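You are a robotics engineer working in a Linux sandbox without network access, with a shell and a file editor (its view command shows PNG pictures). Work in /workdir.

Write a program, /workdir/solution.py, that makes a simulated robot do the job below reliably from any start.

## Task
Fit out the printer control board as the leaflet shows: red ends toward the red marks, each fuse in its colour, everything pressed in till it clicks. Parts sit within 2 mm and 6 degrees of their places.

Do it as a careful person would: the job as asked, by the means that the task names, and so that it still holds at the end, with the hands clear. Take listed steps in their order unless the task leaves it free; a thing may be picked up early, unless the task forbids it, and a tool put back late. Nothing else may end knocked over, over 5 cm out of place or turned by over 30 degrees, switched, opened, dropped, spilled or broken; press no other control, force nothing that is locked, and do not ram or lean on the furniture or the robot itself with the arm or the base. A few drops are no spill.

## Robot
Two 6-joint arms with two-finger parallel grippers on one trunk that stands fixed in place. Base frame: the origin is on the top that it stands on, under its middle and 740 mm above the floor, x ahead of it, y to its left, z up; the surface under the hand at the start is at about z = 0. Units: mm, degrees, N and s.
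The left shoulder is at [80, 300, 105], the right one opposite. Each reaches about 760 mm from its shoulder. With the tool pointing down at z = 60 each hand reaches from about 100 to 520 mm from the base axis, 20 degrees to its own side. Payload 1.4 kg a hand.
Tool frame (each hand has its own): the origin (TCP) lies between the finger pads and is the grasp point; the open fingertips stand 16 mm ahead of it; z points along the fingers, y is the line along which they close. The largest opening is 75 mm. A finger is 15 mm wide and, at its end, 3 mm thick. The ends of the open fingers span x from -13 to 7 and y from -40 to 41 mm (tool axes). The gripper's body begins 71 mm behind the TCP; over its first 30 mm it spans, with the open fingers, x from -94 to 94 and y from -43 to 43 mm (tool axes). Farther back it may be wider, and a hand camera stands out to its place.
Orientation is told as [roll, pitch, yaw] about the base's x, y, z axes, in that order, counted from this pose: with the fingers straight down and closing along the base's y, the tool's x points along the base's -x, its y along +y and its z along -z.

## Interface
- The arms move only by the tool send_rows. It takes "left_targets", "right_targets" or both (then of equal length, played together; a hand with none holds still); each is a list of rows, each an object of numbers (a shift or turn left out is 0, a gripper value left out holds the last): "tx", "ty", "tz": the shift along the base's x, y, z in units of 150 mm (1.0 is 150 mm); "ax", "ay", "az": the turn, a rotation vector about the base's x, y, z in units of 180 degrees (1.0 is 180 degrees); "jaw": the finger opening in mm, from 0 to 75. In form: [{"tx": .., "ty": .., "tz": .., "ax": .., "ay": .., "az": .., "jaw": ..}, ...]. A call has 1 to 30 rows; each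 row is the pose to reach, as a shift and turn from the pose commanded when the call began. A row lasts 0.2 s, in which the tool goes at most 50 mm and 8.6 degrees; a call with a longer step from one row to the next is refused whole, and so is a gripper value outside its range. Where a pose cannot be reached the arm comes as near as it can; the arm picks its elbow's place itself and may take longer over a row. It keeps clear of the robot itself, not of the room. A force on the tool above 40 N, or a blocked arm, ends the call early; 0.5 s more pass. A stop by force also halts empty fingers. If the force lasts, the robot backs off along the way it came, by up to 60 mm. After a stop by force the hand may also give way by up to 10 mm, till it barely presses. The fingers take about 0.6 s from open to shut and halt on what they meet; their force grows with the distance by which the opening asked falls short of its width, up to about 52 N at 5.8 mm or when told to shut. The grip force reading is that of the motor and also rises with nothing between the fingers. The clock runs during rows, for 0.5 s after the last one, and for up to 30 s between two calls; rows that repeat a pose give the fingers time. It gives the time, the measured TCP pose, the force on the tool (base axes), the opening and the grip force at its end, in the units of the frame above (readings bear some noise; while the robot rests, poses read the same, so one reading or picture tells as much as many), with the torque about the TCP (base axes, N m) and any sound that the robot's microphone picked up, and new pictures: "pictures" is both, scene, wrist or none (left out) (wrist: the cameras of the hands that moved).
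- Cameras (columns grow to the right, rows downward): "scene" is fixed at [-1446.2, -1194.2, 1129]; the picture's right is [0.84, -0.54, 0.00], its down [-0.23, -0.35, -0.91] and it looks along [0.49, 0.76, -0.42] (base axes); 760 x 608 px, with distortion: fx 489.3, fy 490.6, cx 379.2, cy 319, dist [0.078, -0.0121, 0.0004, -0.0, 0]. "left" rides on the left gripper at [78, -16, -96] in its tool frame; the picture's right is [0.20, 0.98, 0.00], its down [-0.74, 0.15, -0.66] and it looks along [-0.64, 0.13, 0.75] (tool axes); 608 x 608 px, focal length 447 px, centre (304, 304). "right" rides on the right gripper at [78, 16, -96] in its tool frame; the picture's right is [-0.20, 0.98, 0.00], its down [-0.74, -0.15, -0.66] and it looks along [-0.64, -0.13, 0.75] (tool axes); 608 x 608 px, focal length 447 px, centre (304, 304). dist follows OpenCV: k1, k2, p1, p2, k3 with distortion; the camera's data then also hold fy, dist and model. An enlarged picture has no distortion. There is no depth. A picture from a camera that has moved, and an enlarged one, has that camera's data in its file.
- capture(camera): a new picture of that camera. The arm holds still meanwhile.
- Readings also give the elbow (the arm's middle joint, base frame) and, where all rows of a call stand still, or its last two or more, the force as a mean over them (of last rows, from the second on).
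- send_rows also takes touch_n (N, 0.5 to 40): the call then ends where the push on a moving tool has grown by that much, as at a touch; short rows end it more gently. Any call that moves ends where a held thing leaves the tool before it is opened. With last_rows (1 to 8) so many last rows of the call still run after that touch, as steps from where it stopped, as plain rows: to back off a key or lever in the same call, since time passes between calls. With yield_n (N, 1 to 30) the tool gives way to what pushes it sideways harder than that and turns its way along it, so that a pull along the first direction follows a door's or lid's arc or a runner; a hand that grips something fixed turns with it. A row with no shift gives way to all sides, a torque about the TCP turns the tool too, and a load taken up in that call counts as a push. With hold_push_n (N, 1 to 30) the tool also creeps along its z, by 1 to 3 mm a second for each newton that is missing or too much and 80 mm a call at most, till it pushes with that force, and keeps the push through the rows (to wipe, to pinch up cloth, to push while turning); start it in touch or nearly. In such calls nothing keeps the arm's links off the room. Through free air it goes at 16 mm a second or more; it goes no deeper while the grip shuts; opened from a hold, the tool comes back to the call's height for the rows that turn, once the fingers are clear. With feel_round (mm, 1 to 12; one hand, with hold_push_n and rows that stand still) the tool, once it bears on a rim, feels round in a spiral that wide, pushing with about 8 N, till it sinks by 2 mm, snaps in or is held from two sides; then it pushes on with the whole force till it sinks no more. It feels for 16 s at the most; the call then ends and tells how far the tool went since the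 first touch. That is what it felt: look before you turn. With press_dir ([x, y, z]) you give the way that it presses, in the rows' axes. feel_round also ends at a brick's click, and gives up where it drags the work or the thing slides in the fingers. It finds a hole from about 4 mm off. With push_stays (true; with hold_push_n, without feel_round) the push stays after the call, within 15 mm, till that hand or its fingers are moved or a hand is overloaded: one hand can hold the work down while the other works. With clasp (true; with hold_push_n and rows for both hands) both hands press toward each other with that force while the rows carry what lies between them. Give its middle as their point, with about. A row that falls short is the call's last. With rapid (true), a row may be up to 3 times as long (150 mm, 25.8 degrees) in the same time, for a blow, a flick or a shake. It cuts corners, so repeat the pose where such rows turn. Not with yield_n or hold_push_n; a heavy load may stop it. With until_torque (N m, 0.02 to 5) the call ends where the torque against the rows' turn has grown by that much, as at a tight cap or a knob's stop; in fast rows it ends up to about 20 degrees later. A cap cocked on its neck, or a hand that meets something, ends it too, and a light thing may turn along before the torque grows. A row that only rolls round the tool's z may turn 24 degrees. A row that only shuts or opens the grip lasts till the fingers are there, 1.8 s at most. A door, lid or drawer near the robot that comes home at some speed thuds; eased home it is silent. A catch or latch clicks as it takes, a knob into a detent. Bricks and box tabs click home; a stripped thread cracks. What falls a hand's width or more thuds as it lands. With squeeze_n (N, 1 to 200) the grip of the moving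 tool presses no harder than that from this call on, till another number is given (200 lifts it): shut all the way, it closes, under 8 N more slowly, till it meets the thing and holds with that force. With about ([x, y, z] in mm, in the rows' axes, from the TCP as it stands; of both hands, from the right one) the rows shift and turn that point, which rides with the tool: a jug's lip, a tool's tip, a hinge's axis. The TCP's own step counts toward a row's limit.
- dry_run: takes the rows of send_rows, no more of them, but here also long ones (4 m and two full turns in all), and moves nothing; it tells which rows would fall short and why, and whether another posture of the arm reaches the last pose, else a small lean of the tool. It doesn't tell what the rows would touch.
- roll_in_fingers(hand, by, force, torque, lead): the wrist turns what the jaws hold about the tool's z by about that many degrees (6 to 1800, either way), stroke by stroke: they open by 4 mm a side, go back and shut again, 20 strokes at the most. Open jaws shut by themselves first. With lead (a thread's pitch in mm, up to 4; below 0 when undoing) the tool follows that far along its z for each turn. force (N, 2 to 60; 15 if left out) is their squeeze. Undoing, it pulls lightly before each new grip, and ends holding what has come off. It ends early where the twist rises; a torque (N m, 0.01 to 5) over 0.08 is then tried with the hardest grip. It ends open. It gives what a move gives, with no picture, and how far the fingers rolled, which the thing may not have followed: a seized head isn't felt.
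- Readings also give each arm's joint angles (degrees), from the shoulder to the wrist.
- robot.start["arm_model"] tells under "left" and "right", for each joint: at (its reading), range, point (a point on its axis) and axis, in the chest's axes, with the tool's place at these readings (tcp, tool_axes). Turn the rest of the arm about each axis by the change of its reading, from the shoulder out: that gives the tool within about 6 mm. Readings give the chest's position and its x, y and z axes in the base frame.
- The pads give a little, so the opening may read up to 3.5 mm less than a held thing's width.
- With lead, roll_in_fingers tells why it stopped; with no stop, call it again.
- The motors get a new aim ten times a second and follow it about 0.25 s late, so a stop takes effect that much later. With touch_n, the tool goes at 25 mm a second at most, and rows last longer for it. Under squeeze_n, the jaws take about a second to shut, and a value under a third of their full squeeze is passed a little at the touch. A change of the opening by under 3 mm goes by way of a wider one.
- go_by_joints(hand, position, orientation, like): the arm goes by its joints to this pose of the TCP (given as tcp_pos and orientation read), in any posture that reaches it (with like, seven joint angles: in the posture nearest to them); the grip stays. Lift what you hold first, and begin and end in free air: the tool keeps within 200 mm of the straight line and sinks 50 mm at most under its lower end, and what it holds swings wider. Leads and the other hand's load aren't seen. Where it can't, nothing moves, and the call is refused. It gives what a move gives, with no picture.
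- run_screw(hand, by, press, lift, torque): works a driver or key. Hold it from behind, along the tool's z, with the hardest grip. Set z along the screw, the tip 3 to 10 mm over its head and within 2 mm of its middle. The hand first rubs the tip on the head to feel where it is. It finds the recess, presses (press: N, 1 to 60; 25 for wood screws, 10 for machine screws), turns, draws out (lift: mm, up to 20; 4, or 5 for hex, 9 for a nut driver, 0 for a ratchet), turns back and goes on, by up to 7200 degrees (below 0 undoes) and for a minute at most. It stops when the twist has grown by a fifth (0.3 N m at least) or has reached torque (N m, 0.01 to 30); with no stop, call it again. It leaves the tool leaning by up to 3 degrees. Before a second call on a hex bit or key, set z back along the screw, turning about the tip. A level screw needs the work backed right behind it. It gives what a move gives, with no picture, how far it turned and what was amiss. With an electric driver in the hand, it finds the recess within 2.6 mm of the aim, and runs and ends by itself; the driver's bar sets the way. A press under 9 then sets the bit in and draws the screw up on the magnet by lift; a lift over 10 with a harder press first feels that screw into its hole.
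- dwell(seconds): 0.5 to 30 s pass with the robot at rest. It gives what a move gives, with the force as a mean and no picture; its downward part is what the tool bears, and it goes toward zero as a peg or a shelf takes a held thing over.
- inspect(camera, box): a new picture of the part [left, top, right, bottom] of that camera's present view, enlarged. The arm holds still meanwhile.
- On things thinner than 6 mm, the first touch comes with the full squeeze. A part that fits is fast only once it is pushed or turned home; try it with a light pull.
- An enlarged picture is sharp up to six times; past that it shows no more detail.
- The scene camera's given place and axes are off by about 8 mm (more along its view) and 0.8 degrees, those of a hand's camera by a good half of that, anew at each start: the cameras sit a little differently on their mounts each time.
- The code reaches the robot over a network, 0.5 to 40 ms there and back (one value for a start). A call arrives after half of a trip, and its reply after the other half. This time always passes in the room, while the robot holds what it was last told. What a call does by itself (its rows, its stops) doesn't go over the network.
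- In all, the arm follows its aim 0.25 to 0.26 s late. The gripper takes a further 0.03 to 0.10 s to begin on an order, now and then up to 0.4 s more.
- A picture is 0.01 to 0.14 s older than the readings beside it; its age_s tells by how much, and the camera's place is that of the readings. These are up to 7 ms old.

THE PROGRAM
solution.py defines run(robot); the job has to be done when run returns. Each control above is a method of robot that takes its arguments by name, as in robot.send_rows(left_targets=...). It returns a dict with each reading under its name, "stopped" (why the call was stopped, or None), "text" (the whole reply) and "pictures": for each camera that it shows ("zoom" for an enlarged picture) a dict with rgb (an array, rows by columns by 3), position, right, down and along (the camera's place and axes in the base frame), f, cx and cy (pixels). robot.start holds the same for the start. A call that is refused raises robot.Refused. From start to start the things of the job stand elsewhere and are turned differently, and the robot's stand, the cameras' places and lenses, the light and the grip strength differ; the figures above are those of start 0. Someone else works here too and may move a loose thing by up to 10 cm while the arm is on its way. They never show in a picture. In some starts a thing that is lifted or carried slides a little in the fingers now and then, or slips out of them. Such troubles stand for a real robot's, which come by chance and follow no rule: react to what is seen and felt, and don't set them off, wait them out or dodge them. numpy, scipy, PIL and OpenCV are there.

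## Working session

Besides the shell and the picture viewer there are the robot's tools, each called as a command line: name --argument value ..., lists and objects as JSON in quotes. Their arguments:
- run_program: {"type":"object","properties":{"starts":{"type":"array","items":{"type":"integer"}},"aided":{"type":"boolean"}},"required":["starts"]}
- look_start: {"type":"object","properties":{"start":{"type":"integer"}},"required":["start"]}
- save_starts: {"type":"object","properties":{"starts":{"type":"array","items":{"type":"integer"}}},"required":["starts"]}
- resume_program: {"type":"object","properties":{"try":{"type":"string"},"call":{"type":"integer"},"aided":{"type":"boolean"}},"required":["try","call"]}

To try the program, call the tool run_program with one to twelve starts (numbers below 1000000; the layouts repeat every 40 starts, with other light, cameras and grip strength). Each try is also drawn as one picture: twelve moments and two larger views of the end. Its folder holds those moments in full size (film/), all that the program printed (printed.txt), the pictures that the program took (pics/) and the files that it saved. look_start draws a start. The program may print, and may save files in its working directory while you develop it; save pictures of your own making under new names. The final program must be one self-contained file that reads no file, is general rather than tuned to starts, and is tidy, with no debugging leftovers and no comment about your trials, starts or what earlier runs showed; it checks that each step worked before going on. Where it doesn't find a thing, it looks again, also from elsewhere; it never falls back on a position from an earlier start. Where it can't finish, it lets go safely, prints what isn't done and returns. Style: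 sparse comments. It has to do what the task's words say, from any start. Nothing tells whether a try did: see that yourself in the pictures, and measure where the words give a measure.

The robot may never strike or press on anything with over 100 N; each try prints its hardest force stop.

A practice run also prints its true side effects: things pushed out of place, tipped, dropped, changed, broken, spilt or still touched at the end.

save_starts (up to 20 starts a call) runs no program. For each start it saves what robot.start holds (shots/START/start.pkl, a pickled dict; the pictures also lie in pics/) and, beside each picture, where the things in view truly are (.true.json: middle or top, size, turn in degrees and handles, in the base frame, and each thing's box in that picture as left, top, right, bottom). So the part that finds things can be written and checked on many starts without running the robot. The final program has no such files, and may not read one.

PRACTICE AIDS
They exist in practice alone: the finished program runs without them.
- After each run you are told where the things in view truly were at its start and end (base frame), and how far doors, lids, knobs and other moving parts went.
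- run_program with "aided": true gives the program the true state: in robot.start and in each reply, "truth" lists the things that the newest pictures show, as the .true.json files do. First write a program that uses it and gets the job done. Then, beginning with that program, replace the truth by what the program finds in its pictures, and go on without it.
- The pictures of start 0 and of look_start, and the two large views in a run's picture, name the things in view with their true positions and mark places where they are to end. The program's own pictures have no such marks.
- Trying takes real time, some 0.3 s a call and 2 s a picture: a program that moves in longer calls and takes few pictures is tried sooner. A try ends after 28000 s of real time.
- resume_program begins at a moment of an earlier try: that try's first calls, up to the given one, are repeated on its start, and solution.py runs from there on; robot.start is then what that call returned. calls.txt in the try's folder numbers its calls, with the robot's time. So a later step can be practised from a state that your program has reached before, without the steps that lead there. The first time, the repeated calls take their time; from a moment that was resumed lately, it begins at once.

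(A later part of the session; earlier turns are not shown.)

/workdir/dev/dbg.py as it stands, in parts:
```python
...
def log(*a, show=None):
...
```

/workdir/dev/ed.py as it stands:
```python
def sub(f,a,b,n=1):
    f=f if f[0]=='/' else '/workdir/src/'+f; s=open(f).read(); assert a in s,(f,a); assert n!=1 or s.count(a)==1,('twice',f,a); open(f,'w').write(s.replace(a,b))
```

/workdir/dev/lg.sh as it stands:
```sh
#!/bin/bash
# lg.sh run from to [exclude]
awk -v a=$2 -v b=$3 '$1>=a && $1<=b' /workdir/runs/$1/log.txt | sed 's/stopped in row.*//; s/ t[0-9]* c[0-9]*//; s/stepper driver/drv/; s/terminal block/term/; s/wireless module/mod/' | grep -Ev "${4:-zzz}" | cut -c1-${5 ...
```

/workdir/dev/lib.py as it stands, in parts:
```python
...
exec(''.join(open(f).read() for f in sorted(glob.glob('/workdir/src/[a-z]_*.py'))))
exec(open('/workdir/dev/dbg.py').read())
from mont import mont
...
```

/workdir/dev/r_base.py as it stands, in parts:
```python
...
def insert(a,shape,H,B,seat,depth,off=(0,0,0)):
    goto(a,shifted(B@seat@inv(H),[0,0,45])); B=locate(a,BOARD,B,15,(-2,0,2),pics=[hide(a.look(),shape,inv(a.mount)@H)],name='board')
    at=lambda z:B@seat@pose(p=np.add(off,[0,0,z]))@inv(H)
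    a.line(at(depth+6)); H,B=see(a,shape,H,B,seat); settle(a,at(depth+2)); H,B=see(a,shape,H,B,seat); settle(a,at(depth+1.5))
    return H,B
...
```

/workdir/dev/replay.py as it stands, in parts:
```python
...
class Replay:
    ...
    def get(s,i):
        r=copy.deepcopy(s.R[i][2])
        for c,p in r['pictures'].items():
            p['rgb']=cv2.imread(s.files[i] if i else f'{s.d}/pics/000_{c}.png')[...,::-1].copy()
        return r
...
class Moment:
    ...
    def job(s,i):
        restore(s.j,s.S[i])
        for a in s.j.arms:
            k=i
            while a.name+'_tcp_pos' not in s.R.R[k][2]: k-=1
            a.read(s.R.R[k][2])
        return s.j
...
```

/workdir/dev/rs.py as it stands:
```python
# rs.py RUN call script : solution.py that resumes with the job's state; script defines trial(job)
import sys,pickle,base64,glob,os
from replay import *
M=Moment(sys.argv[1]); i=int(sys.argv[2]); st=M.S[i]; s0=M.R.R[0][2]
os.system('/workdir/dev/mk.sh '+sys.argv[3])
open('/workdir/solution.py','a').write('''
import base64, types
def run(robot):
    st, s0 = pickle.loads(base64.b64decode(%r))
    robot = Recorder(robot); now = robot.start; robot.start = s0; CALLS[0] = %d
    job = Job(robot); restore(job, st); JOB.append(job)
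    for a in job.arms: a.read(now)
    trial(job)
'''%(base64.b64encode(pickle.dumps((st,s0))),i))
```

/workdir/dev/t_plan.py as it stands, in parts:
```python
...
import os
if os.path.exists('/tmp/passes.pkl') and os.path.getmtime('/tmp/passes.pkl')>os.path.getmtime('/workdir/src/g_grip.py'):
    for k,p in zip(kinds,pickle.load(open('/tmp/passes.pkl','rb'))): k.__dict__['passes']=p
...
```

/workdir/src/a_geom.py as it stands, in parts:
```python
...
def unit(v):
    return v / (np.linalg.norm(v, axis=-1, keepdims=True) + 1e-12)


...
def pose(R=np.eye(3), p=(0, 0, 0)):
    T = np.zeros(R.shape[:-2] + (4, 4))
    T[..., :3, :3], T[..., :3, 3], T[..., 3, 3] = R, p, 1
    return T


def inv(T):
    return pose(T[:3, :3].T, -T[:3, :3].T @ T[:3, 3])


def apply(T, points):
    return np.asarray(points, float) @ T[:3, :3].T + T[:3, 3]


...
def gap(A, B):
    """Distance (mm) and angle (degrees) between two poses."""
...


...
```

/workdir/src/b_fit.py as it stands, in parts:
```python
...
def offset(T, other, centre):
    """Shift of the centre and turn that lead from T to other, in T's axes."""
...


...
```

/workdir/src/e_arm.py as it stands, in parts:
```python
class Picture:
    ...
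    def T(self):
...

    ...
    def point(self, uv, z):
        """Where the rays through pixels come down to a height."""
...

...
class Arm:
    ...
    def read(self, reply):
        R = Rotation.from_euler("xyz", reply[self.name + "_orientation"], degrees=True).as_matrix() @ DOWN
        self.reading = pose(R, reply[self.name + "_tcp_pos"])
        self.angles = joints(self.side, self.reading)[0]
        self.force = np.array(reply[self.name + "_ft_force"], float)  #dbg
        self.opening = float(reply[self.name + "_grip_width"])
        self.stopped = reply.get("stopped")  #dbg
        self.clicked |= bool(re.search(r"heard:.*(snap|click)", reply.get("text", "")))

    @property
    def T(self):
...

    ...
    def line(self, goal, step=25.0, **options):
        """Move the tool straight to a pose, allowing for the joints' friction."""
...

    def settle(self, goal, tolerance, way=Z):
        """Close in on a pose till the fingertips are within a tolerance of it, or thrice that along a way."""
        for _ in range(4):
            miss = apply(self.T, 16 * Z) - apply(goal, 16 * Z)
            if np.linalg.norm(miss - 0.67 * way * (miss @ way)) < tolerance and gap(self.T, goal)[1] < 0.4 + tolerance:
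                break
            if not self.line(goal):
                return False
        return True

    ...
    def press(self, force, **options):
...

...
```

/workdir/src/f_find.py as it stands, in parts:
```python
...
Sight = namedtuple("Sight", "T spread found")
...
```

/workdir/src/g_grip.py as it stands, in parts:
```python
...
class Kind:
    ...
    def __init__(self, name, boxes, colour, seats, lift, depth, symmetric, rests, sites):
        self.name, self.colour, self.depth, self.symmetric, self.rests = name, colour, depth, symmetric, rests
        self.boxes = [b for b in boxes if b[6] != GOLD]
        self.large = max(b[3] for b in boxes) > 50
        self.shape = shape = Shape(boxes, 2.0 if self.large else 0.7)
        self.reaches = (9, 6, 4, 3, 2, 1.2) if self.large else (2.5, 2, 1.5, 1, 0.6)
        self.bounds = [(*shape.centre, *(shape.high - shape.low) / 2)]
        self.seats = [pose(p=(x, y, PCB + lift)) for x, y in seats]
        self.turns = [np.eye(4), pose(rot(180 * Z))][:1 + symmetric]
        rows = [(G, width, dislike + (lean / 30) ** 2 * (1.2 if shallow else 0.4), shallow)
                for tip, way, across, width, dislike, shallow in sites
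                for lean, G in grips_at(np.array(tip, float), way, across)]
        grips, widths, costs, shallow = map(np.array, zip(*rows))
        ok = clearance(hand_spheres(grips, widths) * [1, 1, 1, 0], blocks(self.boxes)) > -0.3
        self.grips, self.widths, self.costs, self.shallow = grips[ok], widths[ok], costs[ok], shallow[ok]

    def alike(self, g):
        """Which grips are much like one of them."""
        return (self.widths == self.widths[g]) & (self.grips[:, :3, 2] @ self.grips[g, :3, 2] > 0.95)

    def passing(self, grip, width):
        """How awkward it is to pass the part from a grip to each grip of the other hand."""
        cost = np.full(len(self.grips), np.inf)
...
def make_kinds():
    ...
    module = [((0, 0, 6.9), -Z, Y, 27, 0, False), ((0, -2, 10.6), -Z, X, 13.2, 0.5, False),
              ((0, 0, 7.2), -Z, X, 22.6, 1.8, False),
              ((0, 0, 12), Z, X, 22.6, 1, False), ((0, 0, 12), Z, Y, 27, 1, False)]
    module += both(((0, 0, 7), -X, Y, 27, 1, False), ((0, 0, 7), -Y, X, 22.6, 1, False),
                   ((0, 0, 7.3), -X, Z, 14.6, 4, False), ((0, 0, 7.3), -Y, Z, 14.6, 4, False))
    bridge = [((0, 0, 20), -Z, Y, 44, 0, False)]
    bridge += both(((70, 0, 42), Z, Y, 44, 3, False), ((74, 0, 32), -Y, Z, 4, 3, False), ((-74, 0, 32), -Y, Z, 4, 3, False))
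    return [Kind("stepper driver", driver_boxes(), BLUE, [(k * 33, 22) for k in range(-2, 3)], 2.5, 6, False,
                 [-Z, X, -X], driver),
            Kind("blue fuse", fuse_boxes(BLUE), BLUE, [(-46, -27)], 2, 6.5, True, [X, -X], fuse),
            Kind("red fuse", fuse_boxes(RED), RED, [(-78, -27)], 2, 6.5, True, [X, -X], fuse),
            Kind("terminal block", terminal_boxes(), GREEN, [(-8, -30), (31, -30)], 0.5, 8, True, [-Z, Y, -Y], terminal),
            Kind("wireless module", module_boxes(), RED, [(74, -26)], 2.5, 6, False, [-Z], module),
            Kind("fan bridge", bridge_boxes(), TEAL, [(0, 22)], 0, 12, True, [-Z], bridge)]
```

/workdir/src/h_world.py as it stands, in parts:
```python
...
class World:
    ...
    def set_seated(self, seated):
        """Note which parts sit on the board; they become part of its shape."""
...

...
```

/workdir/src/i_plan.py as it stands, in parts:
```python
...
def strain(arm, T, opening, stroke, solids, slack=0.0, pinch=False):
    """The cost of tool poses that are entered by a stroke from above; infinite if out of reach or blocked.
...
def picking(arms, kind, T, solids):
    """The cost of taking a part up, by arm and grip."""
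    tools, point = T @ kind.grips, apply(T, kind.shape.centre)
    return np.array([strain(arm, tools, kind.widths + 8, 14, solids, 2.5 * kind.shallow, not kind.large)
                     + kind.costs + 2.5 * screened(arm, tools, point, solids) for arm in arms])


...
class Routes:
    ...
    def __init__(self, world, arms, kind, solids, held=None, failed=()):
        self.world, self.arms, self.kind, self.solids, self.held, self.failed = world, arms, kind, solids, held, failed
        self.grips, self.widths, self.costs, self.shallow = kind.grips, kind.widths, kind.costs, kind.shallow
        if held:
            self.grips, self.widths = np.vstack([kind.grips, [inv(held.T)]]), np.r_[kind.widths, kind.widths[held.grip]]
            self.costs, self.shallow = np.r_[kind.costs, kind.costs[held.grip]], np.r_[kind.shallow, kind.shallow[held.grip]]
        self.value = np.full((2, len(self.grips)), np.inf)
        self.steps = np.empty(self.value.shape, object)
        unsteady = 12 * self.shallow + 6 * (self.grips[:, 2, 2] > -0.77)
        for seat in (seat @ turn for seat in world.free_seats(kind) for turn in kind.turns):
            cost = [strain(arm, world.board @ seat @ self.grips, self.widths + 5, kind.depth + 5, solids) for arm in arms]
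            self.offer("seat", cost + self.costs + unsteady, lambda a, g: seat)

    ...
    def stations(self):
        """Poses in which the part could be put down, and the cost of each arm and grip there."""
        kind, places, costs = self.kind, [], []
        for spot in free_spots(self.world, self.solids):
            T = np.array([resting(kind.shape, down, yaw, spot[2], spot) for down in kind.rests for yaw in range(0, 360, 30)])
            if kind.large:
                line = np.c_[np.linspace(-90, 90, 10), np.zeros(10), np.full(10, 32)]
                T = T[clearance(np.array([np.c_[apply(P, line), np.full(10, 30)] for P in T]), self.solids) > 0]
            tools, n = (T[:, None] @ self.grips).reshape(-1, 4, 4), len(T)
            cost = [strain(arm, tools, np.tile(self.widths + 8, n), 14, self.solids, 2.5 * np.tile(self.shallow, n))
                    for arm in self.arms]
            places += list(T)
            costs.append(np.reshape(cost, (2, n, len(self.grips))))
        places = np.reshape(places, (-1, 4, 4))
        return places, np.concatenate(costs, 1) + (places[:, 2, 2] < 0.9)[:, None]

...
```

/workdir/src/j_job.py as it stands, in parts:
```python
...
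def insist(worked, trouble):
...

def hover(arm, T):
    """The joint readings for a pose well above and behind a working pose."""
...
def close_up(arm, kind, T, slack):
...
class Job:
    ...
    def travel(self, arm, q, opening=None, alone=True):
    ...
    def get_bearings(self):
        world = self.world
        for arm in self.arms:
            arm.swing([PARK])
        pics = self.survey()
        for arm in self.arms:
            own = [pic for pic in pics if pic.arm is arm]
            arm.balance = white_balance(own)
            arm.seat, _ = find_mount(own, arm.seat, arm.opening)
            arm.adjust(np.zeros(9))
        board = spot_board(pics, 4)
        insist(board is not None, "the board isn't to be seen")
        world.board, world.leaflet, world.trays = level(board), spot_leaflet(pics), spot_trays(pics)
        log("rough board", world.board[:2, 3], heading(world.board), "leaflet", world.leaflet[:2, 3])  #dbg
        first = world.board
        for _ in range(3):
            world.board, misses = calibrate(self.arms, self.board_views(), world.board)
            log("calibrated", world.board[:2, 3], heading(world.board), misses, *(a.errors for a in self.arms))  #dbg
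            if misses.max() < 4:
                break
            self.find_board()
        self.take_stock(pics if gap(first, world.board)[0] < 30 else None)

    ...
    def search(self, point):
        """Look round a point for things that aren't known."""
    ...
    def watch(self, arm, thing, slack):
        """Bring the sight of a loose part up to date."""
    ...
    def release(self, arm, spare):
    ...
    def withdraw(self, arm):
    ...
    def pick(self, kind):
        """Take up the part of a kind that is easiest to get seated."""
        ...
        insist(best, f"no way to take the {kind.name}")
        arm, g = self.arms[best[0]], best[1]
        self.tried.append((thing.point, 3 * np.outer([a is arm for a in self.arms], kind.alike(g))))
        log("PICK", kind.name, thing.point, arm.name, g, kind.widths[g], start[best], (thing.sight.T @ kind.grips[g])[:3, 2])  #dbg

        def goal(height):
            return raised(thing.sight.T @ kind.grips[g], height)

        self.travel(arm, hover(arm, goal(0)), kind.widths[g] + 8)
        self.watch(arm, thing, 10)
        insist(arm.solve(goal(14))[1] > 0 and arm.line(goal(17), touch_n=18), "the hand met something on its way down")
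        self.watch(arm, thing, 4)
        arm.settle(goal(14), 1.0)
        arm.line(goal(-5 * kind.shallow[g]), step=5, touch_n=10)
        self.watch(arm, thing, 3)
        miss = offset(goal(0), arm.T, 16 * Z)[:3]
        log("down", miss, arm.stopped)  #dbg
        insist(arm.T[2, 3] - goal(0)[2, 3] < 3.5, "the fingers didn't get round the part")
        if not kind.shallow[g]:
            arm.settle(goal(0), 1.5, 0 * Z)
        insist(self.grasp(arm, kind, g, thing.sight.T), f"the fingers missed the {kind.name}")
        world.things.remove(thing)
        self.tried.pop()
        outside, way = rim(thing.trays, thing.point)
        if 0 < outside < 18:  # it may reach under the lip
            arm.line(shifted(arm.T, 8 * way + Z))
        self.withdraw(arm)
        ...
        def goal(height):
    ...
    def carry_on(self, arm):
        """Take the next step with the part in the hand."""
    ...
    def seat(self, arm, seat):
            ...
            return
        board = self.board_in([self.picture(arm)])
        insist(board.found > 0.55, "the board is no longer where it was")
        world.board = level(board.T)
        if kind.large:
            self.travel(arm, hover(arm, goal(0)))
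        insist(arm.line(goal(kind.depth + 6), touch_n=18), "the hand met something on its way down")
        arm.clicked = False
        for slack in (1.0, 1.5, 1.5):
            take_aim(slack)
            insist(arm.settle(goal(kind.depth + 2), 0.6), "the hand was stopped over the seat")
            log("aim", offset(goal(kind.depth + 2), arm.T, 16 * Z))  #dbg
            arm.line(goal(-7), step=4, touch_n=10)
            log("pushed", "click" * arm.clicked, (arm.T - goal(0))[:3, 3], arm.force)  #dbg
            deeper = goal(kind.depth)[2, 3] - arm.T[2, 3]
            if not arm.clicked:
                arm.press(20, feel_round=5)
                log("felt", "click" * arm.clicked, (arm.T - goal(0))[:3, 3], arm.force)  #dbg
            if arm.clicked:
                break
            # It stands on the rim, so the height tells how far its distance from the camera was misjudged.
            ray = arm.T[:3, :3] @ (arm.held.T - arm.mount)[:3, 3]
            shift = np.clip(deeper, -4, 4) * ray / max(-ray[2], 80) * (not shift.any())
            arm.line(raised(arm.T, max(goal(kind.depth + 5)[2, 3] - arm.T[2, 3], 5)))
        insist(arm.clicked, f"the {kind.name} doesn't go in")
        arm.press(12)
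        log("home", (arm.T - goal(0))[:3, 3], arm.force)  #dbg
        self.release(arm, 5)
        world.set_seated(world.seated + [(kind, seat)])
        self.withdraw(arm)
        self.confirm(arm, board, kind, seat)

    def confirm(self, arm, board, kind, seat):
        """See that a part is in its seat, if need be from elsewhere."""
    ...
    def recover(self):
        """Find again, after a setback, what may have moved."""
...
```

View /tmp/m.jpg

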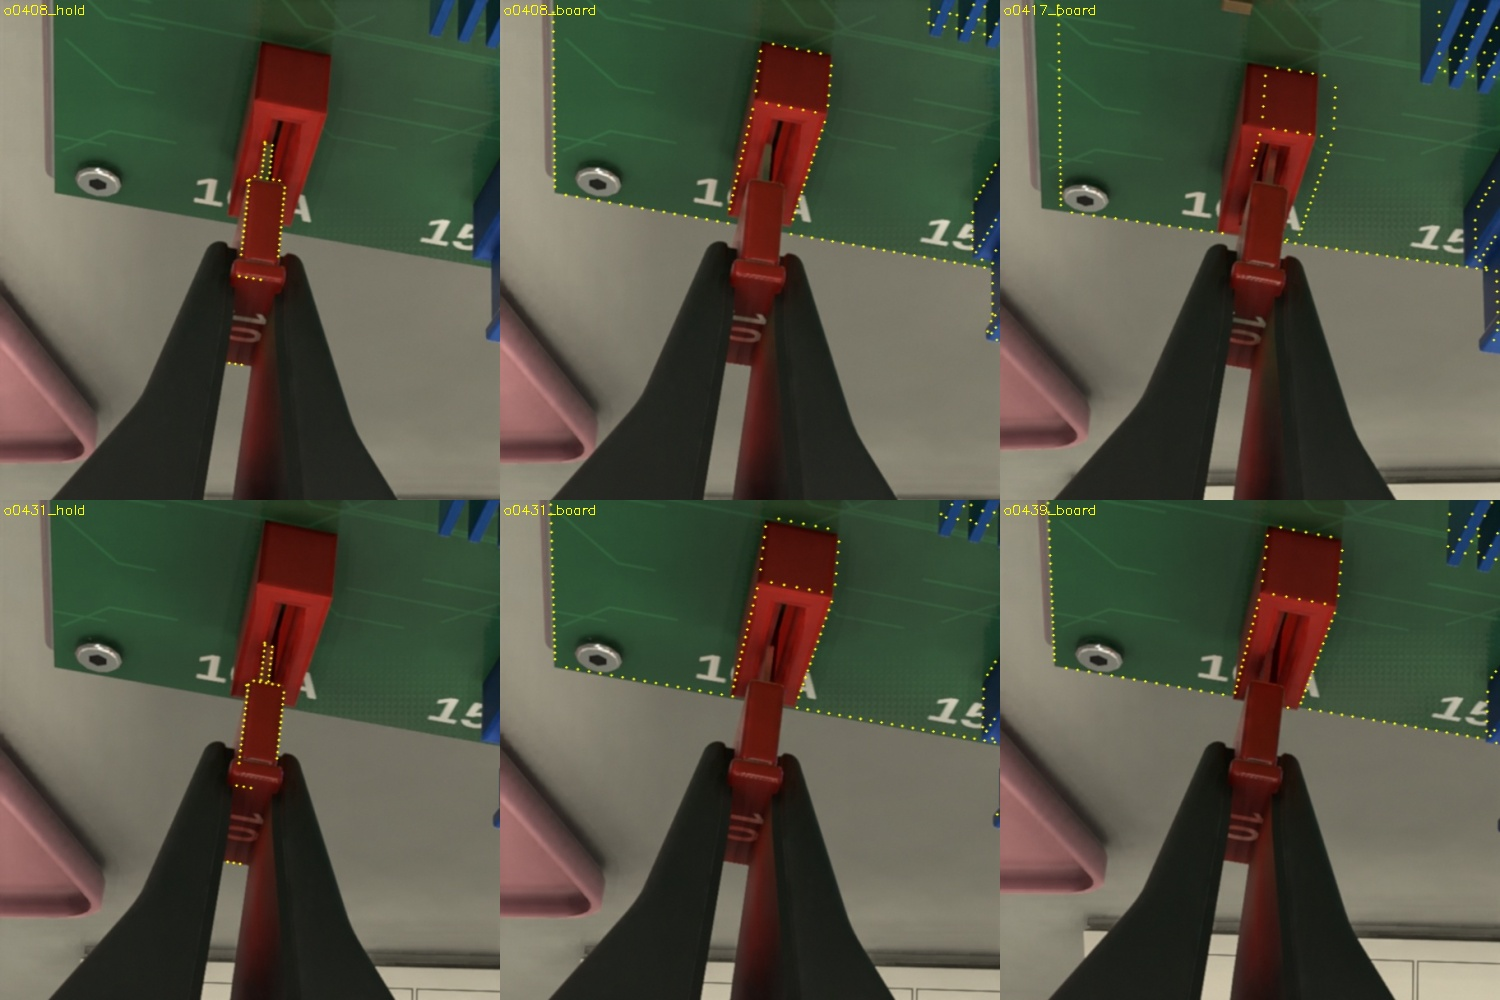

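```bash
cd /workdir && cp -r src dev/bak/src035 && cd dev && cat > /tmp/e1.py <<'E'
import sys; sys.path.insert(0,'/workdir/dev')
from ed import sub
sub('e_arm.py','''        self.clicked |= bool(re.search(r"heard:.*(snap|click)", reply.get("text", "")))
''','''        for sound in re.findall("snap|click|pop", " ".join(re.findall("heard:.*", reply.get("text", "")))):
            self.clicked = sound != "pop"
''')
sub('e_arm.py','''    def settle(self''','''    def lower(self, goal, enough):
        """Go down to a pose. Tells whether a touch left it no higher than some mm above it."""
        for _ in range(2):  # friction may pass for a touch
            if self.line(goal, step=5, touch_n=10) or self.T[2, 3] - goal[2, 3] < enough:
                return True
        return False

    def settle(self''')
sub('g_grip.py','''        self.grips, self.widths, self.costs, self.shallow = grips[ok], widths[ok], costs[ok], shallow[ok]
''','''        self.grips, self.widths, self.costs, self.shallow = grips[ok], widths[ok], costs[ok], shallow[ok]
        self.gapes = np.maximum(self.widths + 8, [self.span(grip) + 7 for grip in self.grips])

    def span(self, grip):
        """How wide the part is between the fingers and just past their tips."""
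        x, y, z = apply(inv(grip), self.shape.point).T
        return 2 * np.abs(y[(np.abs(x) < 8) & (z < 18.5)]).max(initial=0)
''')
sub('g_grip.py','[-Z, X, -X], driver)','[-Z, unit(0.2 * Z + X), unit(0.2 * Z - X)], driver)')
sub('g_grip.py','[(74, -26)], 2.5, 6,','[(74, -26)], 1.5, 7,')
sub('i_plan.py','strain(arm, tools, kind.widths + 8, 14','strain(arm, tools, kind.gapes, 14')
sub('i_plan.py','''        self.grips, self.widths, self.costs, self.shallow = kind.grips, kind.widths, kind.costs, kind.shallow
        if held:
            self.grips, self.widths = np.vstack([kind.grips, [inv(held.T)]]), np.r_[kind.widths, kind.widths[held.grip]]
            self.costs, self.shallow = np.r_[kind.costs, kind.costs[held.grip]], np.r_[kind.shallow, kind.shallow[held.grip]]
''','''        rows = [*range(len(kind.grips)), *([held.grip] if held else [])]
        self.grips, self.widths, self.gapes = kind.grips[rows], kind.widths[rows], kind.gapes[rows]
        self.costs, self.shallow = kind.costs[rows], kind.shallow[rows]
        if held:
            self.grips[-1] = inv(held.T)
''')
sub('i_plan.py','np.tile(self.widths + 8, n)','np.tile(self.gapes, n)')
sub('j_job.py','''        self.travel(arm, hover(arm, goal(0)), kind.widths[g] + 8)
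        self.watch(arm, thing, 10)
''','''        planned = goal(0)
        self.travel(arm, hover(arm, planned), kind.gapes[g])
        self.watch(arm, thing, 10)
        if gap(planned, goal(0))[1] > 6:
            return self.tried.pop()
''')
sub('j_job.py','''        arm.line(goal(-5 * kind.shallow[g]), step=5, touch_n=10)
        self.watch(arm, thing, 3)
        miss = offset(goal(0), arm.T, 16 * Z)[:3]
        log("down", miss, arm.stopped)  #dbg
        insist(arm.T[2, 3] - goal(0)[2, 3] < 3.5, "the fingers didn't get round the part")
''','''        beyond = 5 * kind.shallow[g]
        insist(arm.lower(goal(-beyond), 3.5 + beyond), "the fingers didn't get round the part")
        self.watch(arm, thing, 3)
        log("down", offset(goal(0), arm.T, 16 * Z)[:3], arm.stopped)  #dbg
        insist(arm.T[2, 3] - goal(0)[2, 3] < 5.5, "the fingers didn't get round the part")
''')
sub('j_job.py','for slack in (1.0, 1.5, 1.5):','for slack in (1.0, 2.5, 2.5):')
sub('j_job.py','''        arm.press(12)
        log("home", (arm.T - goal(0))[:3, 3], arm.force)  #dbg
        self.release(arm, 5)
        world.set_seated(world.seated + [(kind, seat)])
        self.withdraw(arm)
''','''        arm.press(12)
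        log("home", (arm.T - goal(0))[:3, 3], arm.force)  #dbg
        arm.press(1)
        self.release(arm, 5)
        log("let go", (arm.T - goal(0))[:3, 3], arm.force)  #dbg
        world.set_seated(world.seated + [(kind, seat)])
        self.withdraw(arm)
''')
sub('j_job.py','''        for _ in range(3):
            pic = close_up(arm, kind, board.T @ seat, 30)''','''        for _ in range(3 * arm.clicked):
            pic = close_up(arm, kind, board.T @ seat, 30)''')
E
python /tmp/e1.py && ./mk.sh && cat replay.py lib.py && cat > /tmp/t.py <<'E'
import sys; sys.path.insert(0,'/workdir/dev')
from replay import *
for k in make_kinds():
    print(k.name, sorted({(float(w),round(float(g))) for w,g in zip(k.widths,k.gapes)}))
E
OMP_NUM_THREADS=1 python /tmp/t.py
```

```text
from lib import *
class Diverged(BaseException): pass
class Replay:
    replay=True
    def __init__(s,d,stop=10**9):
        s.d=d; s.R=[]; s.stop=stop
        with open(d+'/replies.pkl','rb') as f:
            try:
                while True: s.R.append(pickle.load(f))
            except EOFError: pass
        F=sorted(glob.glob(d+'/pics/*.png'),key=lambda f:int(f.split('/')[-1].split('_')[0]))[3:]
        s.files=dict(zip([i for i,(n,k,r) in enumerate(s.R) if i and r['pictures']],F))
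        s.i=0; s.start=s.get(0)
    def get(s,i):
        r=copy.deepcopy(s.R[i][2])
        for c,p in r['pictures'].items():
            p['rgb']=cv2.imread(s.files[i] if i else f'{s.d}/pics/000_{c}.png')[...,::-1].copy()
        return r
    def __getattr__(s,name):
        def call(**k):
            s.i+=1
            if s.i>=len(s.R) or s.i>s.stop or s.R[s.i][0]!=name: raise Diverged(s.i)
            return s.get(s.i)
        return call
class Moment:
    '''job(i): the job as it was just before call i+1; pic(i): the picture of call i'''
    def __init__(s,name):
        s.d=glob.glob('/workdir/runs/'+name)[0]; s.R=Replay(s.d); s.S={}
        with open(s.d+'/states.pkl','rb') as f:
            try:
                while True: i,st=pickle.load(f); s.S[i]=st
            except (EOFError,pickle.UnpicklingError): pass
        s.j=Job(s.R)
    def job(s,i):
        restore(s.j,s.S[i])
        for a in s.j.arms:
            k=i
            while a.name+'_tcp_pos' not in s.R.R[k][2]: k-=1
            a.read(s.R.R[k][2])
        return s.j
    def pic(s,i):
        j=s.job(i-1); n,k,r=s.R.R[i]; return Picture(list(s.R.get(i)['pictures'].values())[0],j.arms[k['camera']=='right'])
def overlay(pic,shape,T):
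    im=pic.rgb[...,::-1].copy(); e=shape.edges(pic.back@T,pic); im[pic.hidden>0]//=2
    if len(e[0]):
        for p in pic.pixel(apply(T,e[0])): cv2.circle(im,tuple((p*16).astype(int).tolist()),16,(0,255,255),-1,cv2.LINE_AA,4)
    return im
if __name__=='__main__':
    d=glob.glob('/workdir/runs/'+sys.argv[1]+'*')[0]; o='/tmp/rp'+sys.argv[1]; os.makedirs(o,exist_ok=True); os.chdir(o)
    try: run(Replay(d,int(sys.argv[2]) if sys.argv[2:] else 10**9))
    except Diverged as e: print('diverged',e)
import glob,pickle,json,sys,time,copy,types
exec(''.join(open(f).read() for f in sorted(glob.glob('/workdir/src/[a-z]_*.py'))))
exec(open('/workdir/dev/dbg.py').read())
from mont import mont
np.set_printoptions(precision=2,suppress=True,linewidth=180)
exec(open('/workdir/dev/ov.py').read())
class Fake:
    def __init__(s,start): s.start=start
def start_of(n): return pickle.load(open(f'/workdir/shots/{n}/start.pkl','rb'))
def tfrom(t):
    R=rot([0,0,t['yaw']]); return pose(R,[t['centre'][0],t['centre'][1],0])
KIND={'stepper driver':'driver','red fuse':'red fuse','blue fuse':'blue fuse','terminal block':'terminal','wireless module':'module','fan bridge':'bridge'}
def survey_file(n): return sorted(glob.glob(f'/workdir/runs/02[2-6]_start{n}/survey.pkl'))[-1]
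def truth(n):
    try: return json.load(open(f'/workdir/dev/truth/{n}.json'))
    except FileNotFoundError: pass
    out=[]
    for t in pickle.load(open(survey_file(n),'rb'))['truth']:
        if not any(o['name']==t['name'] and np.linalg.norm(np.subtract(o['centre'],t['centre']))<4 for o in out): out.append(t)
    json.dump(out,open(f'/workdir/dev/truth/{n}.json','w')); return out
def load_survey(n):
    d=pickle.load(open(survey_file(n),'rb')); s=d['start']
    A={h:Arm(Fake(s),h) for h in('left','right')}; pics=[]
    for h,q,o,p in d['pics']:
        a=A[h]; a.angles,a.opening=q,o; p['rgb']=cv2.imdecode(p['rgb'],1); pics.append(Picture(p,a))
    for a in A.values(): a.balance=white_balance([p for p in pics if p.arm is a])
    return A,pics
def load_cal(n):
    A,pics=load_survey(n); c=pickle.load(open(f'/workdir/dev/truth/cal{n}.pkl','rb'))
    for h,a in A.items(): a.seat=c[h][0]; a.adjust(c[h][1])
    return A,pics,c['B']
def tr(n,name): return [t for t in truth(n) if t['name']==name]
stepper driver [(10.3, 18), (10.3, 22), (15.5, 24), (18.4, 26), (18.4, 28), (18.4, 30), (20.6, 29), (22.0, 30)]
blue fuse [(5.0, 13), (19.0, 27), (19.1, 27)]
red fuse [(5.0, 13), (19.0, 27), (19.1, 27)]
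terminal block [(13.1, 21), (20.3, 28), (23.1, 31)]
wireless module [(13.2, 29), (14.6, 23), (22.6, 31), (27.0, 35)]
fan bridge [(4.0, 12), (4.0, 71), (44.0, 52)]
```

```bash
cd /workdir/dev && cat > /tmp/tr1.py <<'E'
def trial(job):
    arm=job.arms[0]
    for f in (12,1):
        arm.press(f); print(f,arm.reading[:3,3],arm.force)
    job.release(arm,5); print(arm.reading[:3,3],arm.force,arm.opening)
    arm.clicked=True
    job.withdraw(arm); print(arm.clicked,arm.opening)
E
OMP_NUM_THREADS=1 python rs.py 035_start76 149 /tmp/tr1.py; cat mk.sh
```

```text
#!/bin/bash
# usage: mk.sh [extra files] -> solution.py with logging;  mk.sh final -> without
cd /workdir
if [ "$1" = final ]; then cat src/[a-z]_*.py | grep -v '#dbg' > solution.py; else cat src/[a-z]_*.py dev/dbg.py "$@" > solution.py; fi
python -c "import ast;ast.parse(open('solution.py').read())"
```

resume_program --try "035_start76" --call 149

```text
start 76: the program ran to its end; ended at 287 s after 5 calls; force stops 0; side effects: none; picture: runs/036_start76/film.png
truly, at the start (base frame, mm): control board middle [411.0, 65.0, 25.0], turned -115.0 degrees; stepper driver middle [380.0, 426.0, 17.0], turned -131.0 degrees; stepper driver middle [444.0, 401.0, 17.0], turned -16.0 degrees; stepper driver middle [443.0, 275.0, 18.0], turned 135.0 degrees; red fuse middle [244.0, -370.0, 8.0], turned 67.0 degrees; terminal block middle [212.0, 53.0, 12.0], turned -117.0 degrees; terminal block middle [482.0, -133.0, 12.0], turned 162.0 degrees; wireless module middle [392.0, -355.0, 14.0], turned 41.0 degrees; fan bridge middle [443.0, -234.0, 25.0], turned -154.0 degrees; driver tray middle [348.0, 355.0, 7.0], turned -90.0 degrees; fuse tray middle [326.0, -232.0, 7.0], turned -85.0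 degrees; control board leaflet middle [618.0, 60.0, 133.0], turned -90.0 degrees; label feeder middle [319.0, -660.0, 38.0], turned -90.0 degrees; shipping label middle [286.0, -660.0, 75.0], turned -90.0 degrees; cable clip packet middle [148.0, -625.0, 13.0], turned -86.0 degrees
truly, at the end (base frame, mm): control board middle [411.0, 65.0, 25.0], turned -115.0 degrees; stepper driver middle [396.0, 508.0, 8.0], turned 99.0 degrees; stepper driver middle [299.0, 471.0, 17.0], turned -105.0 degrees; stepper driver middle [380.0, 426.0, 17.0], turned -131.0 degrees; stepper driver middle [459.0, 116.0, 53.0], turned -115.0 degrees; stepper driver middle [443.0, 275.0, 17.0], turned 135.0 degrees; red fuse middle [244.0, -370.0, 8.0], turned 67.0 degrees; blue fuse middle [168.0, -399.0, 2.0], turned -169.0 degrees; terminal block middle [212.0, 53.0, 12.0], turned -117.0 degrees; terminal block middle [482.0, -133.0, 12.0], turned 162.0 degrees; wireless module middle [392.0, -355.0, 14.0], turned 41.0 degrees; fan bridge middle [443.0, -234.0, 25.0], turned -154.0 degrees; control board leaflet middle [618.0, 60.0, 133.0], turned -90.0 degrees; driver tray middle [348.0, 355.0, 7.0], turned -90.0 degrees; fuse tray middle [326.0, -232.0, 7.0], turned -85.0 degrees; shipping label middle [286.0, -660.0, 75.0], turned -90.0 degrees
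12 [458.6 120.4  66.9] [ 3.8 -2.1 11.6]
1 [458.9 119.8  67.4] [-1.6  1.1  4.8]
[458.8 120.5  64.4] [ 2.1 -1.4  1.7] 15.6
True 15.5
```

```bash
cd /workdir/dev && cat > /tmp/e2.py <<'E'
import sys; sys.path.insert(0,'/workdir/dev')
from ed import sub
sub('j_job.py','''        self.release(arm, 5)
''','''        self.release(arm, (kind.gapes - kind.widths)[arm.held.grip] - 3)
''')
sub('i_plan.py','self.grips, self.widths + 5, kind.depth + 5','self.grips, self.gapes - 3, kind.depth + 5')
E
python /tmp/e2.py; grep -n "release(arm\|gapes" ../src/*.py | cut -c1-150; cat > /tmp/tr2.py <<'E'
def trial(job):
    arm=job.arms[0]; kind,seat=job.world.seated[-1]
    arm.clicked=False
    job.withdraw(arm)
    try: job.confirm(arm,Sight(job.world.board,np.zeros((6,6)),1.0),kind,seat)
    except Setback as e: print(e)
    job.recover()
    job.world.things=[t for t in job.world.things if t.kind is not kind or t.point[2]>40]
    print([(t.point,t.kind.name) for t in job.world.things if t.kind is kind])
    job.pick(kind); job.carry_on(arm if arm.held else job.arms[1]); print(len(job.world.seated))
E
OMP_NUM_THREADS=1 python rs.py 035_start76 152 /tmp/tr2.py
```

```text
../src/g_grip.py:111:        self.gapes = np.maximum(self.widths + 8, [self.span(grip) + 7 for grip in self.grips])
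../src/i_plan.py:118:    return np.array([strain(arm, tools, kind.gapes, 14, solids, 2.5 * kind.shallow, not kind.large)
../src/i_plan.py:177:        self.grips, self.widths, self.gapes = kind.grips[rows], kind.widths[rows], kind.gapes[rows]
../src/i_plan.py:185:            cost = [strain(arm, world.board @ seat @ self.grips, self.gapes - 3, kind.depth + 5, solids) for arm in arms]
../src/i_plan.py:203:            cost = [strain(arm, tools, np.tile(self.gapes, n), 14, self.solids, 2.5 * np.tile(self.shallow, n))
../src/j_job.py:307:        self.travel(arm, hover(arm, planned), kind.gapes[g])
../src/j_job.py:388:        self.release(arm, 8)
../src/j_job.py:483:        self.release(arm, (kind.gapes - kind.widths)[arm.held.grip] - 3)
```

resume_program --try "035_start76" --call 152

```text
start 76: the program crashed; ended at 344 s after 45 calls; force stops 0; side effects: none; picture: runs/037_start76/film.png
truly, at the start (base frame, mm): control board middle [411.0, 65.0, 25.0], turned -115.0 degrees; stepper driver middle [380.0, 426.0, 17.0], turned -131.0 degrees; stepper driver middle [444.0, 401.0, 17.0], turned -16.0 degrees; stepper driver middle [443.0, 275.0, 18.0], turned 135.0 degrees; red fuse middle [244.0, -370.0, 8.0], turned 67.0 degrees; terminal block middle [212.0, 53.0, 12.0], turned -117.0 degrees; terminal block middle [482.0, -133.0, 12.0], turned 162.0 degrees; wireless module middle [392.0, -355.0, 14.0], turned 41.0 degrees; fan bridge middle [443.0, -234.0, 25.0], turned -154.0 degrees; driver tray middle [348.0, 355.0, 7.0], turned -90.0 degrees; fuse tray middle [326.0, -232.0, 7.0], turned -85.0 degrees; control board leaflet middle [618.0, 60.0, 133.0], turned -90.0 degrees; label feeder middle [319.0, -660.0, 38.0], turned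 -90.0 degrees; shipping label middle [286.0, -660.0, 75.0], turned -90.0 degrees; cable clip packet middle [148.0, -625.0, 13.0], turned -86.0 degrees
truly, at the end (base frame, mm): control board middle [410.0, 66.0, 25.0], turned -115.0 degrees; stepper driver middle [396.0, 508.0, 8.0], turned 99.0 degrees; stepper driver middle [299.0, 471.0, 17.0], turned -105.0 degrees; stepper driver middle [458.0, 117.0, 53.0], turned -114.0 degrees; stepper driver middle [443.0, 275.0, 17.0], turned 135.0 degrees; red fuse middle [244.0, -370.0, 8.0], turned 67.0 degrees; blue fuse middle [168.0, -399.0, 2.0], turned -169.0 degrees; terminal block middle [212.0, 53.0, 12.0], turned -117.0 degrees; terminal block middle [482.0, -133.0, 12.0], turned 162.0 degrees; wireless module middle [392.0, -355.0, 14.0], turned 41.0 degrees; fan bridge middle [443.0, -234.0, 25.0], turned -154.0 degrees; control board leaflet middle [618.0, 60.0, 133.0], turned -90.0 degrees; driver tray middle [348.0, 355.0, 7.0], turned -90.0 degrees; fuse tray middle [326.0, -232.0, 7.0], turned -85.0 degrees; shipping label middle [286.0, -660.0, 75.0], turned -90.0 degrees; cable clip packet middle [148.0, -625.0, 13.0], turned -86.0 degrees
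the stepper driver hasn't stayed in its seat
[(array([463.6,  99.5,  54.7]), 'stepper driver')]
Traceback (most recent call last):
  File "solution.py", line 2078, in run
    trial(job)
    ~~~~~^^^^^
  File "solution.py", line 2070, in trial
    job.pick(kind); job.carry_on(arm if arm.held else job.arms[1]); print(len(job.world.seated))
                    ~~~~~~~~~~~~^^^^^^^^^^^^^^^^^^^^^^^^^^^^^^^^^^
  File "solution.py", line 1799, in carry_on
    {"seat": self.seat, "put": self.put, "pass": self.hand_over}[step](arm, target)
    ~~~~~~~~~~~~~~~~~~~~~~~~~~~~~~~~~~~~~~~~~~~~~~~~~~~~~~~~~~~~~~~~~~^^^^^^^^^^^^^
  File "solution.py", line 1908, in seat
    log("let go", (arm.T - goal(0))[:3, 3], arm.force)  #dbg
                           ~~~~^^^
  File "solution.py", line 1863, in goal
    return shifted(board.T @ seat @ inv(arm.held.T), shift + height * Z)
                                        ^^^^^^^^^^
AttributeError: 'NoneType' object has no attribute 'T'
```

```bash
cd /workdir/dev && python - <<'E'
from ed import sub
sub('j_job.py','''log("let go", (arm.T - goal(0))[:3, 3], arm.force)''','''log("let go", arm.opening, arm.force)''')
E
./mk.sh; ./lg.sh 037_start76 0 999 candid 120; cat t_route.py; cat t_plan.py
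```

```text
156 board [ 0.5 -0.8 -2.3 0.1 0. 0.4] 0.83
160 identified [490.7 102.4 12. ] None
162 recognise [461.9 95.8 53.6] (drv 0.71)
164 recognise [463. 100.5 54.8] (drv 0.71)
166 recognise [466.8 97.3 54.8] (drv 0.85)
166 identified [463.6 99.5 54.7] (drv [-0. 0. 1.] -117.31 0.85)
169 identified [472.3 52.9 12. ] None
172 tray [ 1.8 -0. 0. 0. 0. -0.4] 0.84
172 recognise [ 222.5 -376.3 12. ] (red fuse 0.95)
172 identified [ 221.3 -378. 8.3] (red fuse [-1. -0. 0.1] 60.63 0.95)
172 PICK drv [463.6 99.5 54.7] left 2 10.30 0.06 [ 0.2 -0.1 -1. ]
175 follow drv [ 0.7 -1.5 -0.6 -0.3 -0. -0.5] 0.88 0.60
177 follow drv [ 0.3 -0. 0.4 -0.1 0.1 -0.3] 0.86 0.57
180 follow drv [ 1.3 -0.6 -0.6 -0.1 -0.1 -0. ] 0.85 0.57
180 down [-1.3 0.9 0.6] None
182 grasp drv 9.50 10.30 [-1.2 -0.1 -0.9 -0.1 -0.2 -0.2]
185 hold drv 9.40 [ 1. 0. 0.9 0.4 -0.2 -0.3] 0.95
185 STEP seat left 0.06 [-66. 22. 42.1]
187 hold drv 9.40 [-0.1 0. 0.1 -0. 0.1 -0. ] 0.93
188 board [-1. -0.1 -0.3 0. -0.1 0.1] 0.96
191 hold drv 9.40 [-0.1 0. 0.1 -0. 0. 0. ] 0.90
191 board [ 0.4 0.3 -0.6 0.1 0.2 -0.1] 0.93
193 aim [-0.1 -0. -0.5 -0. -0.1 -0.1]
194 ! (heard: snap) 
194 pushed click [-0.7 -0.9 0.6] [-6.8 2.5 -2.2]
195 home [-0.7 -0.2 -1. ] [ 2.1 -0.6 13.4]
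from t_plan import *
def desc(k,G,w): 
    return 'w%.1f tip%s way%s'%(w,apply(G,16*Z).round(),G[:3,2].round(1))
for n in map(int,sys.argv[2:]):
    w=world_of(n); A=arms_of(n)
    for k in kinds:
        for th in [t for t in w.things if t.kind is k]:
            if k.name[:3] not in sys.argv[1]: continue
            solids=w.solids(th); R=Routes(w,A,k,solids); st=picking(A,k,th.sight.T,solids); b=R.best(st)
            if b is None: print(n,k.name,'NONE'); continue
            if (st+R.value)[b]<11: continue
            print(n,k.name,th.point.round(),'rim %.0f'%rim(w.trays,th.point)[0],'pick %.1f'%st[b],'LR'[b[0]],desc(k,k.grips[b[1]],k.widths[b[1]]))
            for _ in range(4):
                step,t=R.steps[b]; v=R.value[b]
                if step=='seat': print('    seat %.1f'%v); break
                if step=='pass': b=(1-b[0],t); print('    pass %.1f'%v,desc(k,k.grips[t],k.widths[t]))
                else:
                    st=picking(A,k,t,solids); b=np.unravel_index((st+R.value).argmin(),st.shape); print('    put %.1f'%v,t[:3,3].round(),'up',t[2,:3].round(1),'LR'[b[0]],desc(k,k.grips[b[1]],k.widths[b[1]]))
from lib import *
kinds=make_kinds(); K={k.name:k for k in kinds}
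import os
if os.path.exists('/tmp/passes.pkl') and os.path.getmtime('/tmp/passes.pkl')>os.path.getmtime('/workdir/src/g_grip.py'):
    for k,p in zip(kinds,pickle.load(open('/tmp/passes.pkl','rb'))): k.__dict__['passes']=p
else: pickle.dump([k.passes for k in kinds],open('/tmp/passes.pkl','wb'))
def world_of(n):
    w=World(); w.board=tfrom(tr(n,'control board')[0])
    l=tr(n,'control board leaflet')[0]; R=rot([0,0,l['yaw']+90]); w.leaflet=pose(R,np.array([*l['centre'][:2],0])-R@[96,0,0])
    w.trays=[pose(rot([0,0,t['yaw']+90]),[*t['centre'][:2],0]) for nm in('driver tray','fuse tray') for t in tr(n,nm)]
    for k in kinds:
        for t in tr(n,k.name):
            down=-Z if t['tilt']<45 else k.rests[min(1,len(k.rests)-1)]
            T=resting(k.shape,down,t['yaw'],max(t['foot_top_z'][0],0) if not k.large else t['foot_top_z'][1]-44,t['centre'])
            th=Thing(None,[k.colour]); th.seen(k,Sight(T,None,1)); w.things.append(th)
    return w
def arms_of(n):
    s=start_of(0); A=[Arm(Fake(s),h) for h in('left','right')]
    for a in A: a.angles=PARK.copy()
    return A
if __name__=='__main__':
  for n in map(int,sys.argv[1:]):
    w=world_of(n); A=arms_of(n); out=[]; t0=time.time()
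    for k in kinds:
        for th in [t for t in w.things if t.kind is k]:
            solids=w.solids(th); R=Routes(w,A,k,solids); st=picking(A,k,th.sight.T,solids)
            b=R.best(st)
            if b is None: d=dragging(A,th,solids); out.append('DRAG %s'%(d and (d[0].name,d[1][:3,2].round(1),d[1][2,1].round(2),round(d[2]),d[3].round()),)); out.append(f'{k.name[:3]}:NONE(pick {np.isfinite(st).sum()} seat {np.isfinite(R.value).sum()}) at {th.point[:2].round()}'); seat=w.free_seats(k)[0]
            else:
                out.append(f'{k.name[:3]}:{"LR"[b[0]]}{R.steps[b][0][:3]}{(st+R.value)[b]:.0f}'); seat=R.steps[b][1] if R.steps[b][0]=='seat' else w.free_seats(k)[0]
            w.things.remove(th); w.set_seated(w.seated+[(k,seat)])
    print(n,'%.0fs'%(time.time()-t0),' '.join(out),flush=True)
```

```bash
cd /workdir/dev; (OMP_NUM_THREADS=1 python t_plan.py $(seq 0 19) > /tmp/p0.txt 2>&1 &) ; sleep 20; OMP_NUM_THREADS=1 python t_plan.py $(seq 20 39) > /tmp/p1.txt 2>&1; sleep 5; cat /tmp/p0.txt /tmp/p1.txt | sed 's/ste://g; s/sea//g' | cut -c1-260
```

```text
0 7s L0 L0 L0 L0 L6 blu:Rpas7 red:Lpas8 ter:L0 ter:R0 wir:L1 fan:R1
1 7s L1 L0 L0 L4 L0 blu:Lpas8 red:Rpas7 ter:Rput4 ter:L0 wir:L1 fan:Rput4
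2 8s L0 Lput5 L0 L0 L0 blu:Rpas7 red:Rput18 ter:R2 ter:R1 wir:L2 fan:R0
3 5s L0 L0 L0 L0 R0 blu:Rpas10 red:Rput18 ter:R0 ter:R0 wir:R2 fan:R0
4 9s L0 L0 L0 L0 DRAG ('left', array([ 0.5, -0.5, -0.7]), np.float64(0.0), 25, array([-4., 24.,  0.])) NONE(pick 0 t 583) at [614. 422.] blu:Lpas7 red:Rpas11 ter:L0 ter:R1 wir:L1 fan:L2
5 5s L0 L0 L0 L0 L0 blu:Lpas7 red:Lpas8 ter:R0 ter:R0 wir:R0 fan:R0
6 7s Lput5 L0 L0 L1 L0 DRAG ('right', array([ 0.,  0., -1.]), np.float64(0.0), 0, array([ 4., 24.,  0.])) blu:NONE(pick 0 t 518) at [ 359. -266.] red:Rpas8 ter:L0 ter:R0 wir:R2 fan:L0
7 7s L1 L1 Lput4 R0 R0 blu:Rput14 red:Rpas9 ter:R0 ter:R0 wir:R0 fan:R0
8 5s L0 L0 L0 L1 R0 blu:Rpas7 red:Rpas7 ter:R0 ter:L1 wir:R1 fan:R0
9 8s R1 Lput15 L0 L0 L1 blu:Lpas7 red:Rpas8 ter:R1 ter:R4 wir:R1 fan:R0
10 5s L0 L1 L1 L0 L1 blu:Lput14 red:Lput13 ter:L0 ter:L0 wir:L1 fan:R1
11 4s L2 L1 L1 L0 L1 blu:Lpas12 red:Rpas10 ter:R0 ter:R0 wir:R1 fan:R0
12 5s L0 L1 L0 L0 L0 blu:Rput22 red:Rpas7 ter:R0 ter:R1 wir:R0 fan:R0
13 5s L0 L0 L0 L0 L0 blu:Rpas10 DRAG ('right', array([-0. , -0.2, -1. ]), np.float64(0.0), 0, array([-23.,   8.,   0.])) red:NONE(pick 0 t 516) at [ 226. -235.] ter:R0 ter:R0 wir:R0 fan:R0
14 12s Lput5 L2 Lpas18 L1 Lpas13 DRAG ('left', array([ 0.,  0., -1.]), np.float64(0.0), 0, array([ 4., 24.,  0.])) blu:NONE(pick 0 t 516) at [ 207. -130.] red:Rpas7 ter:R0 ter:R0 wir:R1 fan:R0
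15 6s L1 L1 L0 L2 L0 blu:Rpas10 red:Lput13 ter:Rpas8 ter:R1 wir:R1 fan:L0
16 4s L0 L3 L0 L2 L0 blu:Rpas14 red:Rput13 ter:R1 ter:R2 wir:R0 fan:Rput4
17 7s R0 L1 R0 R1 Lput5 blu:Rpas8 red:Rpas11 ter:R0 ter:R0 wir:R1 fan:R0
18 4s L1 L0 R1 L1 L0 blu:Lpas7 red:Rpas7 ter:R0 ter:R0 wir:R0 fan:R0
19 4s L0 L0 L0 L0 L1 blu:Rpas7 red:Rpas7 ter:L0 ter:L0 wir:R1 fan:R0
20 5s L0 R0 L0 L0 L0 blu:Lpas12 red:Rpas7 ter:R1 ter:L0 wir:L0 fan:R0
21 8s L0 L2 L0 Lpas12 L0 blu:Rpas8 red:Lpas8 ter:R1 ter:R1 wir:R0 fan:R0
22 6s L0 L0 L0 L1 Lput4 blu:Rpas7 red:L0 ter:L1 ter:R1 wir:R1 fan:L1
23 7s L0 L1 R0 L1 L2 blu:Rput19 red:Rpas7 ter:Rpas9 ter:L0 wir:R0 fan:R0
24 4s L0 L0 R0 L1 L0 blu:Rput17 red:Rpas7 ter:L0 ter:R1 wir:R1 fan:R0
25 4s L0 L0 L1 L1 L0 blu:Lpas11 red:Lpas7 ter:R0 ter:R1 wir:R1 fan:R0
26 6s L1 L0 L2 L2 L2 blu:Rpas10 DRAG ('right', array([ 0.,  0., -1.]), np.float64(0.0), 0, array([ 4., 24.,  0.])) red:NONE(pick 0 t 524) at [338. -78.] ter:R0 ter:Rpas7 wir:R0 fan:L0
27 5s L0 L0 L0 L0 L3 blu:Rpas7 red:Rpas9 ter:R0 ter:R1 wir:Rput5 fan:R1
28 4s L0 L0 L0 L2 L0 blu:Rpas7 red:Rput18 ter:R1 ter:R1 wir:R3 fan:L0
29 7s L0 R0 L0 Lput4 L0 blu:Rpas10 red:Rpas7 ter:L0 ter:L0 wir:R2 fan:R0
30 4s L0 L0 L0 L0 L0 blu:Lpas10 red:Rpas11 ter:L0 ter:R0 wir:R0 fan:Rput4
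31 6s L0 L0 L0 L1 Lput14 blu:Lput20 red:Lpas7 ter:L0 ter:R0 wir:R1 fan:R0
32 3s L0 L0 L0 L0 L0 blu:Rpas7 red:Lpas10 ter:L0 ter:L1 wir:R4 fan:L2
33 5s L0 L0 L0 R0 L0 blu:Rpas12 red:Rput16 ter:R0 ter:L5 wir:L0 fan:R0
34 7s DRAG ('left', array([ 0.3, -0.3, -0.9]), np.float64(-0.33), 32, array([-25.,  43.,   0.])) NONE(pick 0 t 590) at [576. 357.] L0 L0 L0 L0 blu:Lpas10 red:Rpas10 ter:L0 ter:L0 wir:Lput7 fan:Rput4
35 5s L1 L0 L0 L1 L0 blu:Rpas7 red:Rpas7 ter:L0 ter:R1 wir:Rput4 fan:R2
36 8s L0 L0 L2 Lpas11 L0 blu:Rpas13 DRAG ('right', array([ 0.,  0., -1.]), np.float64(0.0), 0, array([ 4., 24.,  0.])) red:NONE(pick 0 t 500) at [ 244. -370.] ter:R1 ter:L0 wir:R1 fan:R1
37 3s L0 L4 L0 L0 L1 blu:Rpas10 red:R4 ter:L0 ter:R0 wir:L1 fan:R0
38 7s L0 L1 L0 Lpas10 L0 blu:Rpas7 red:Rpas8 ter:R0 ter:R0 wir:L0 fan:R0
39 5s L0 L1 Lput5 L0 L1 blu:Rpas12 red:Rpas10 ter:R1 ter:L0 wir:L1 fan:L0
```

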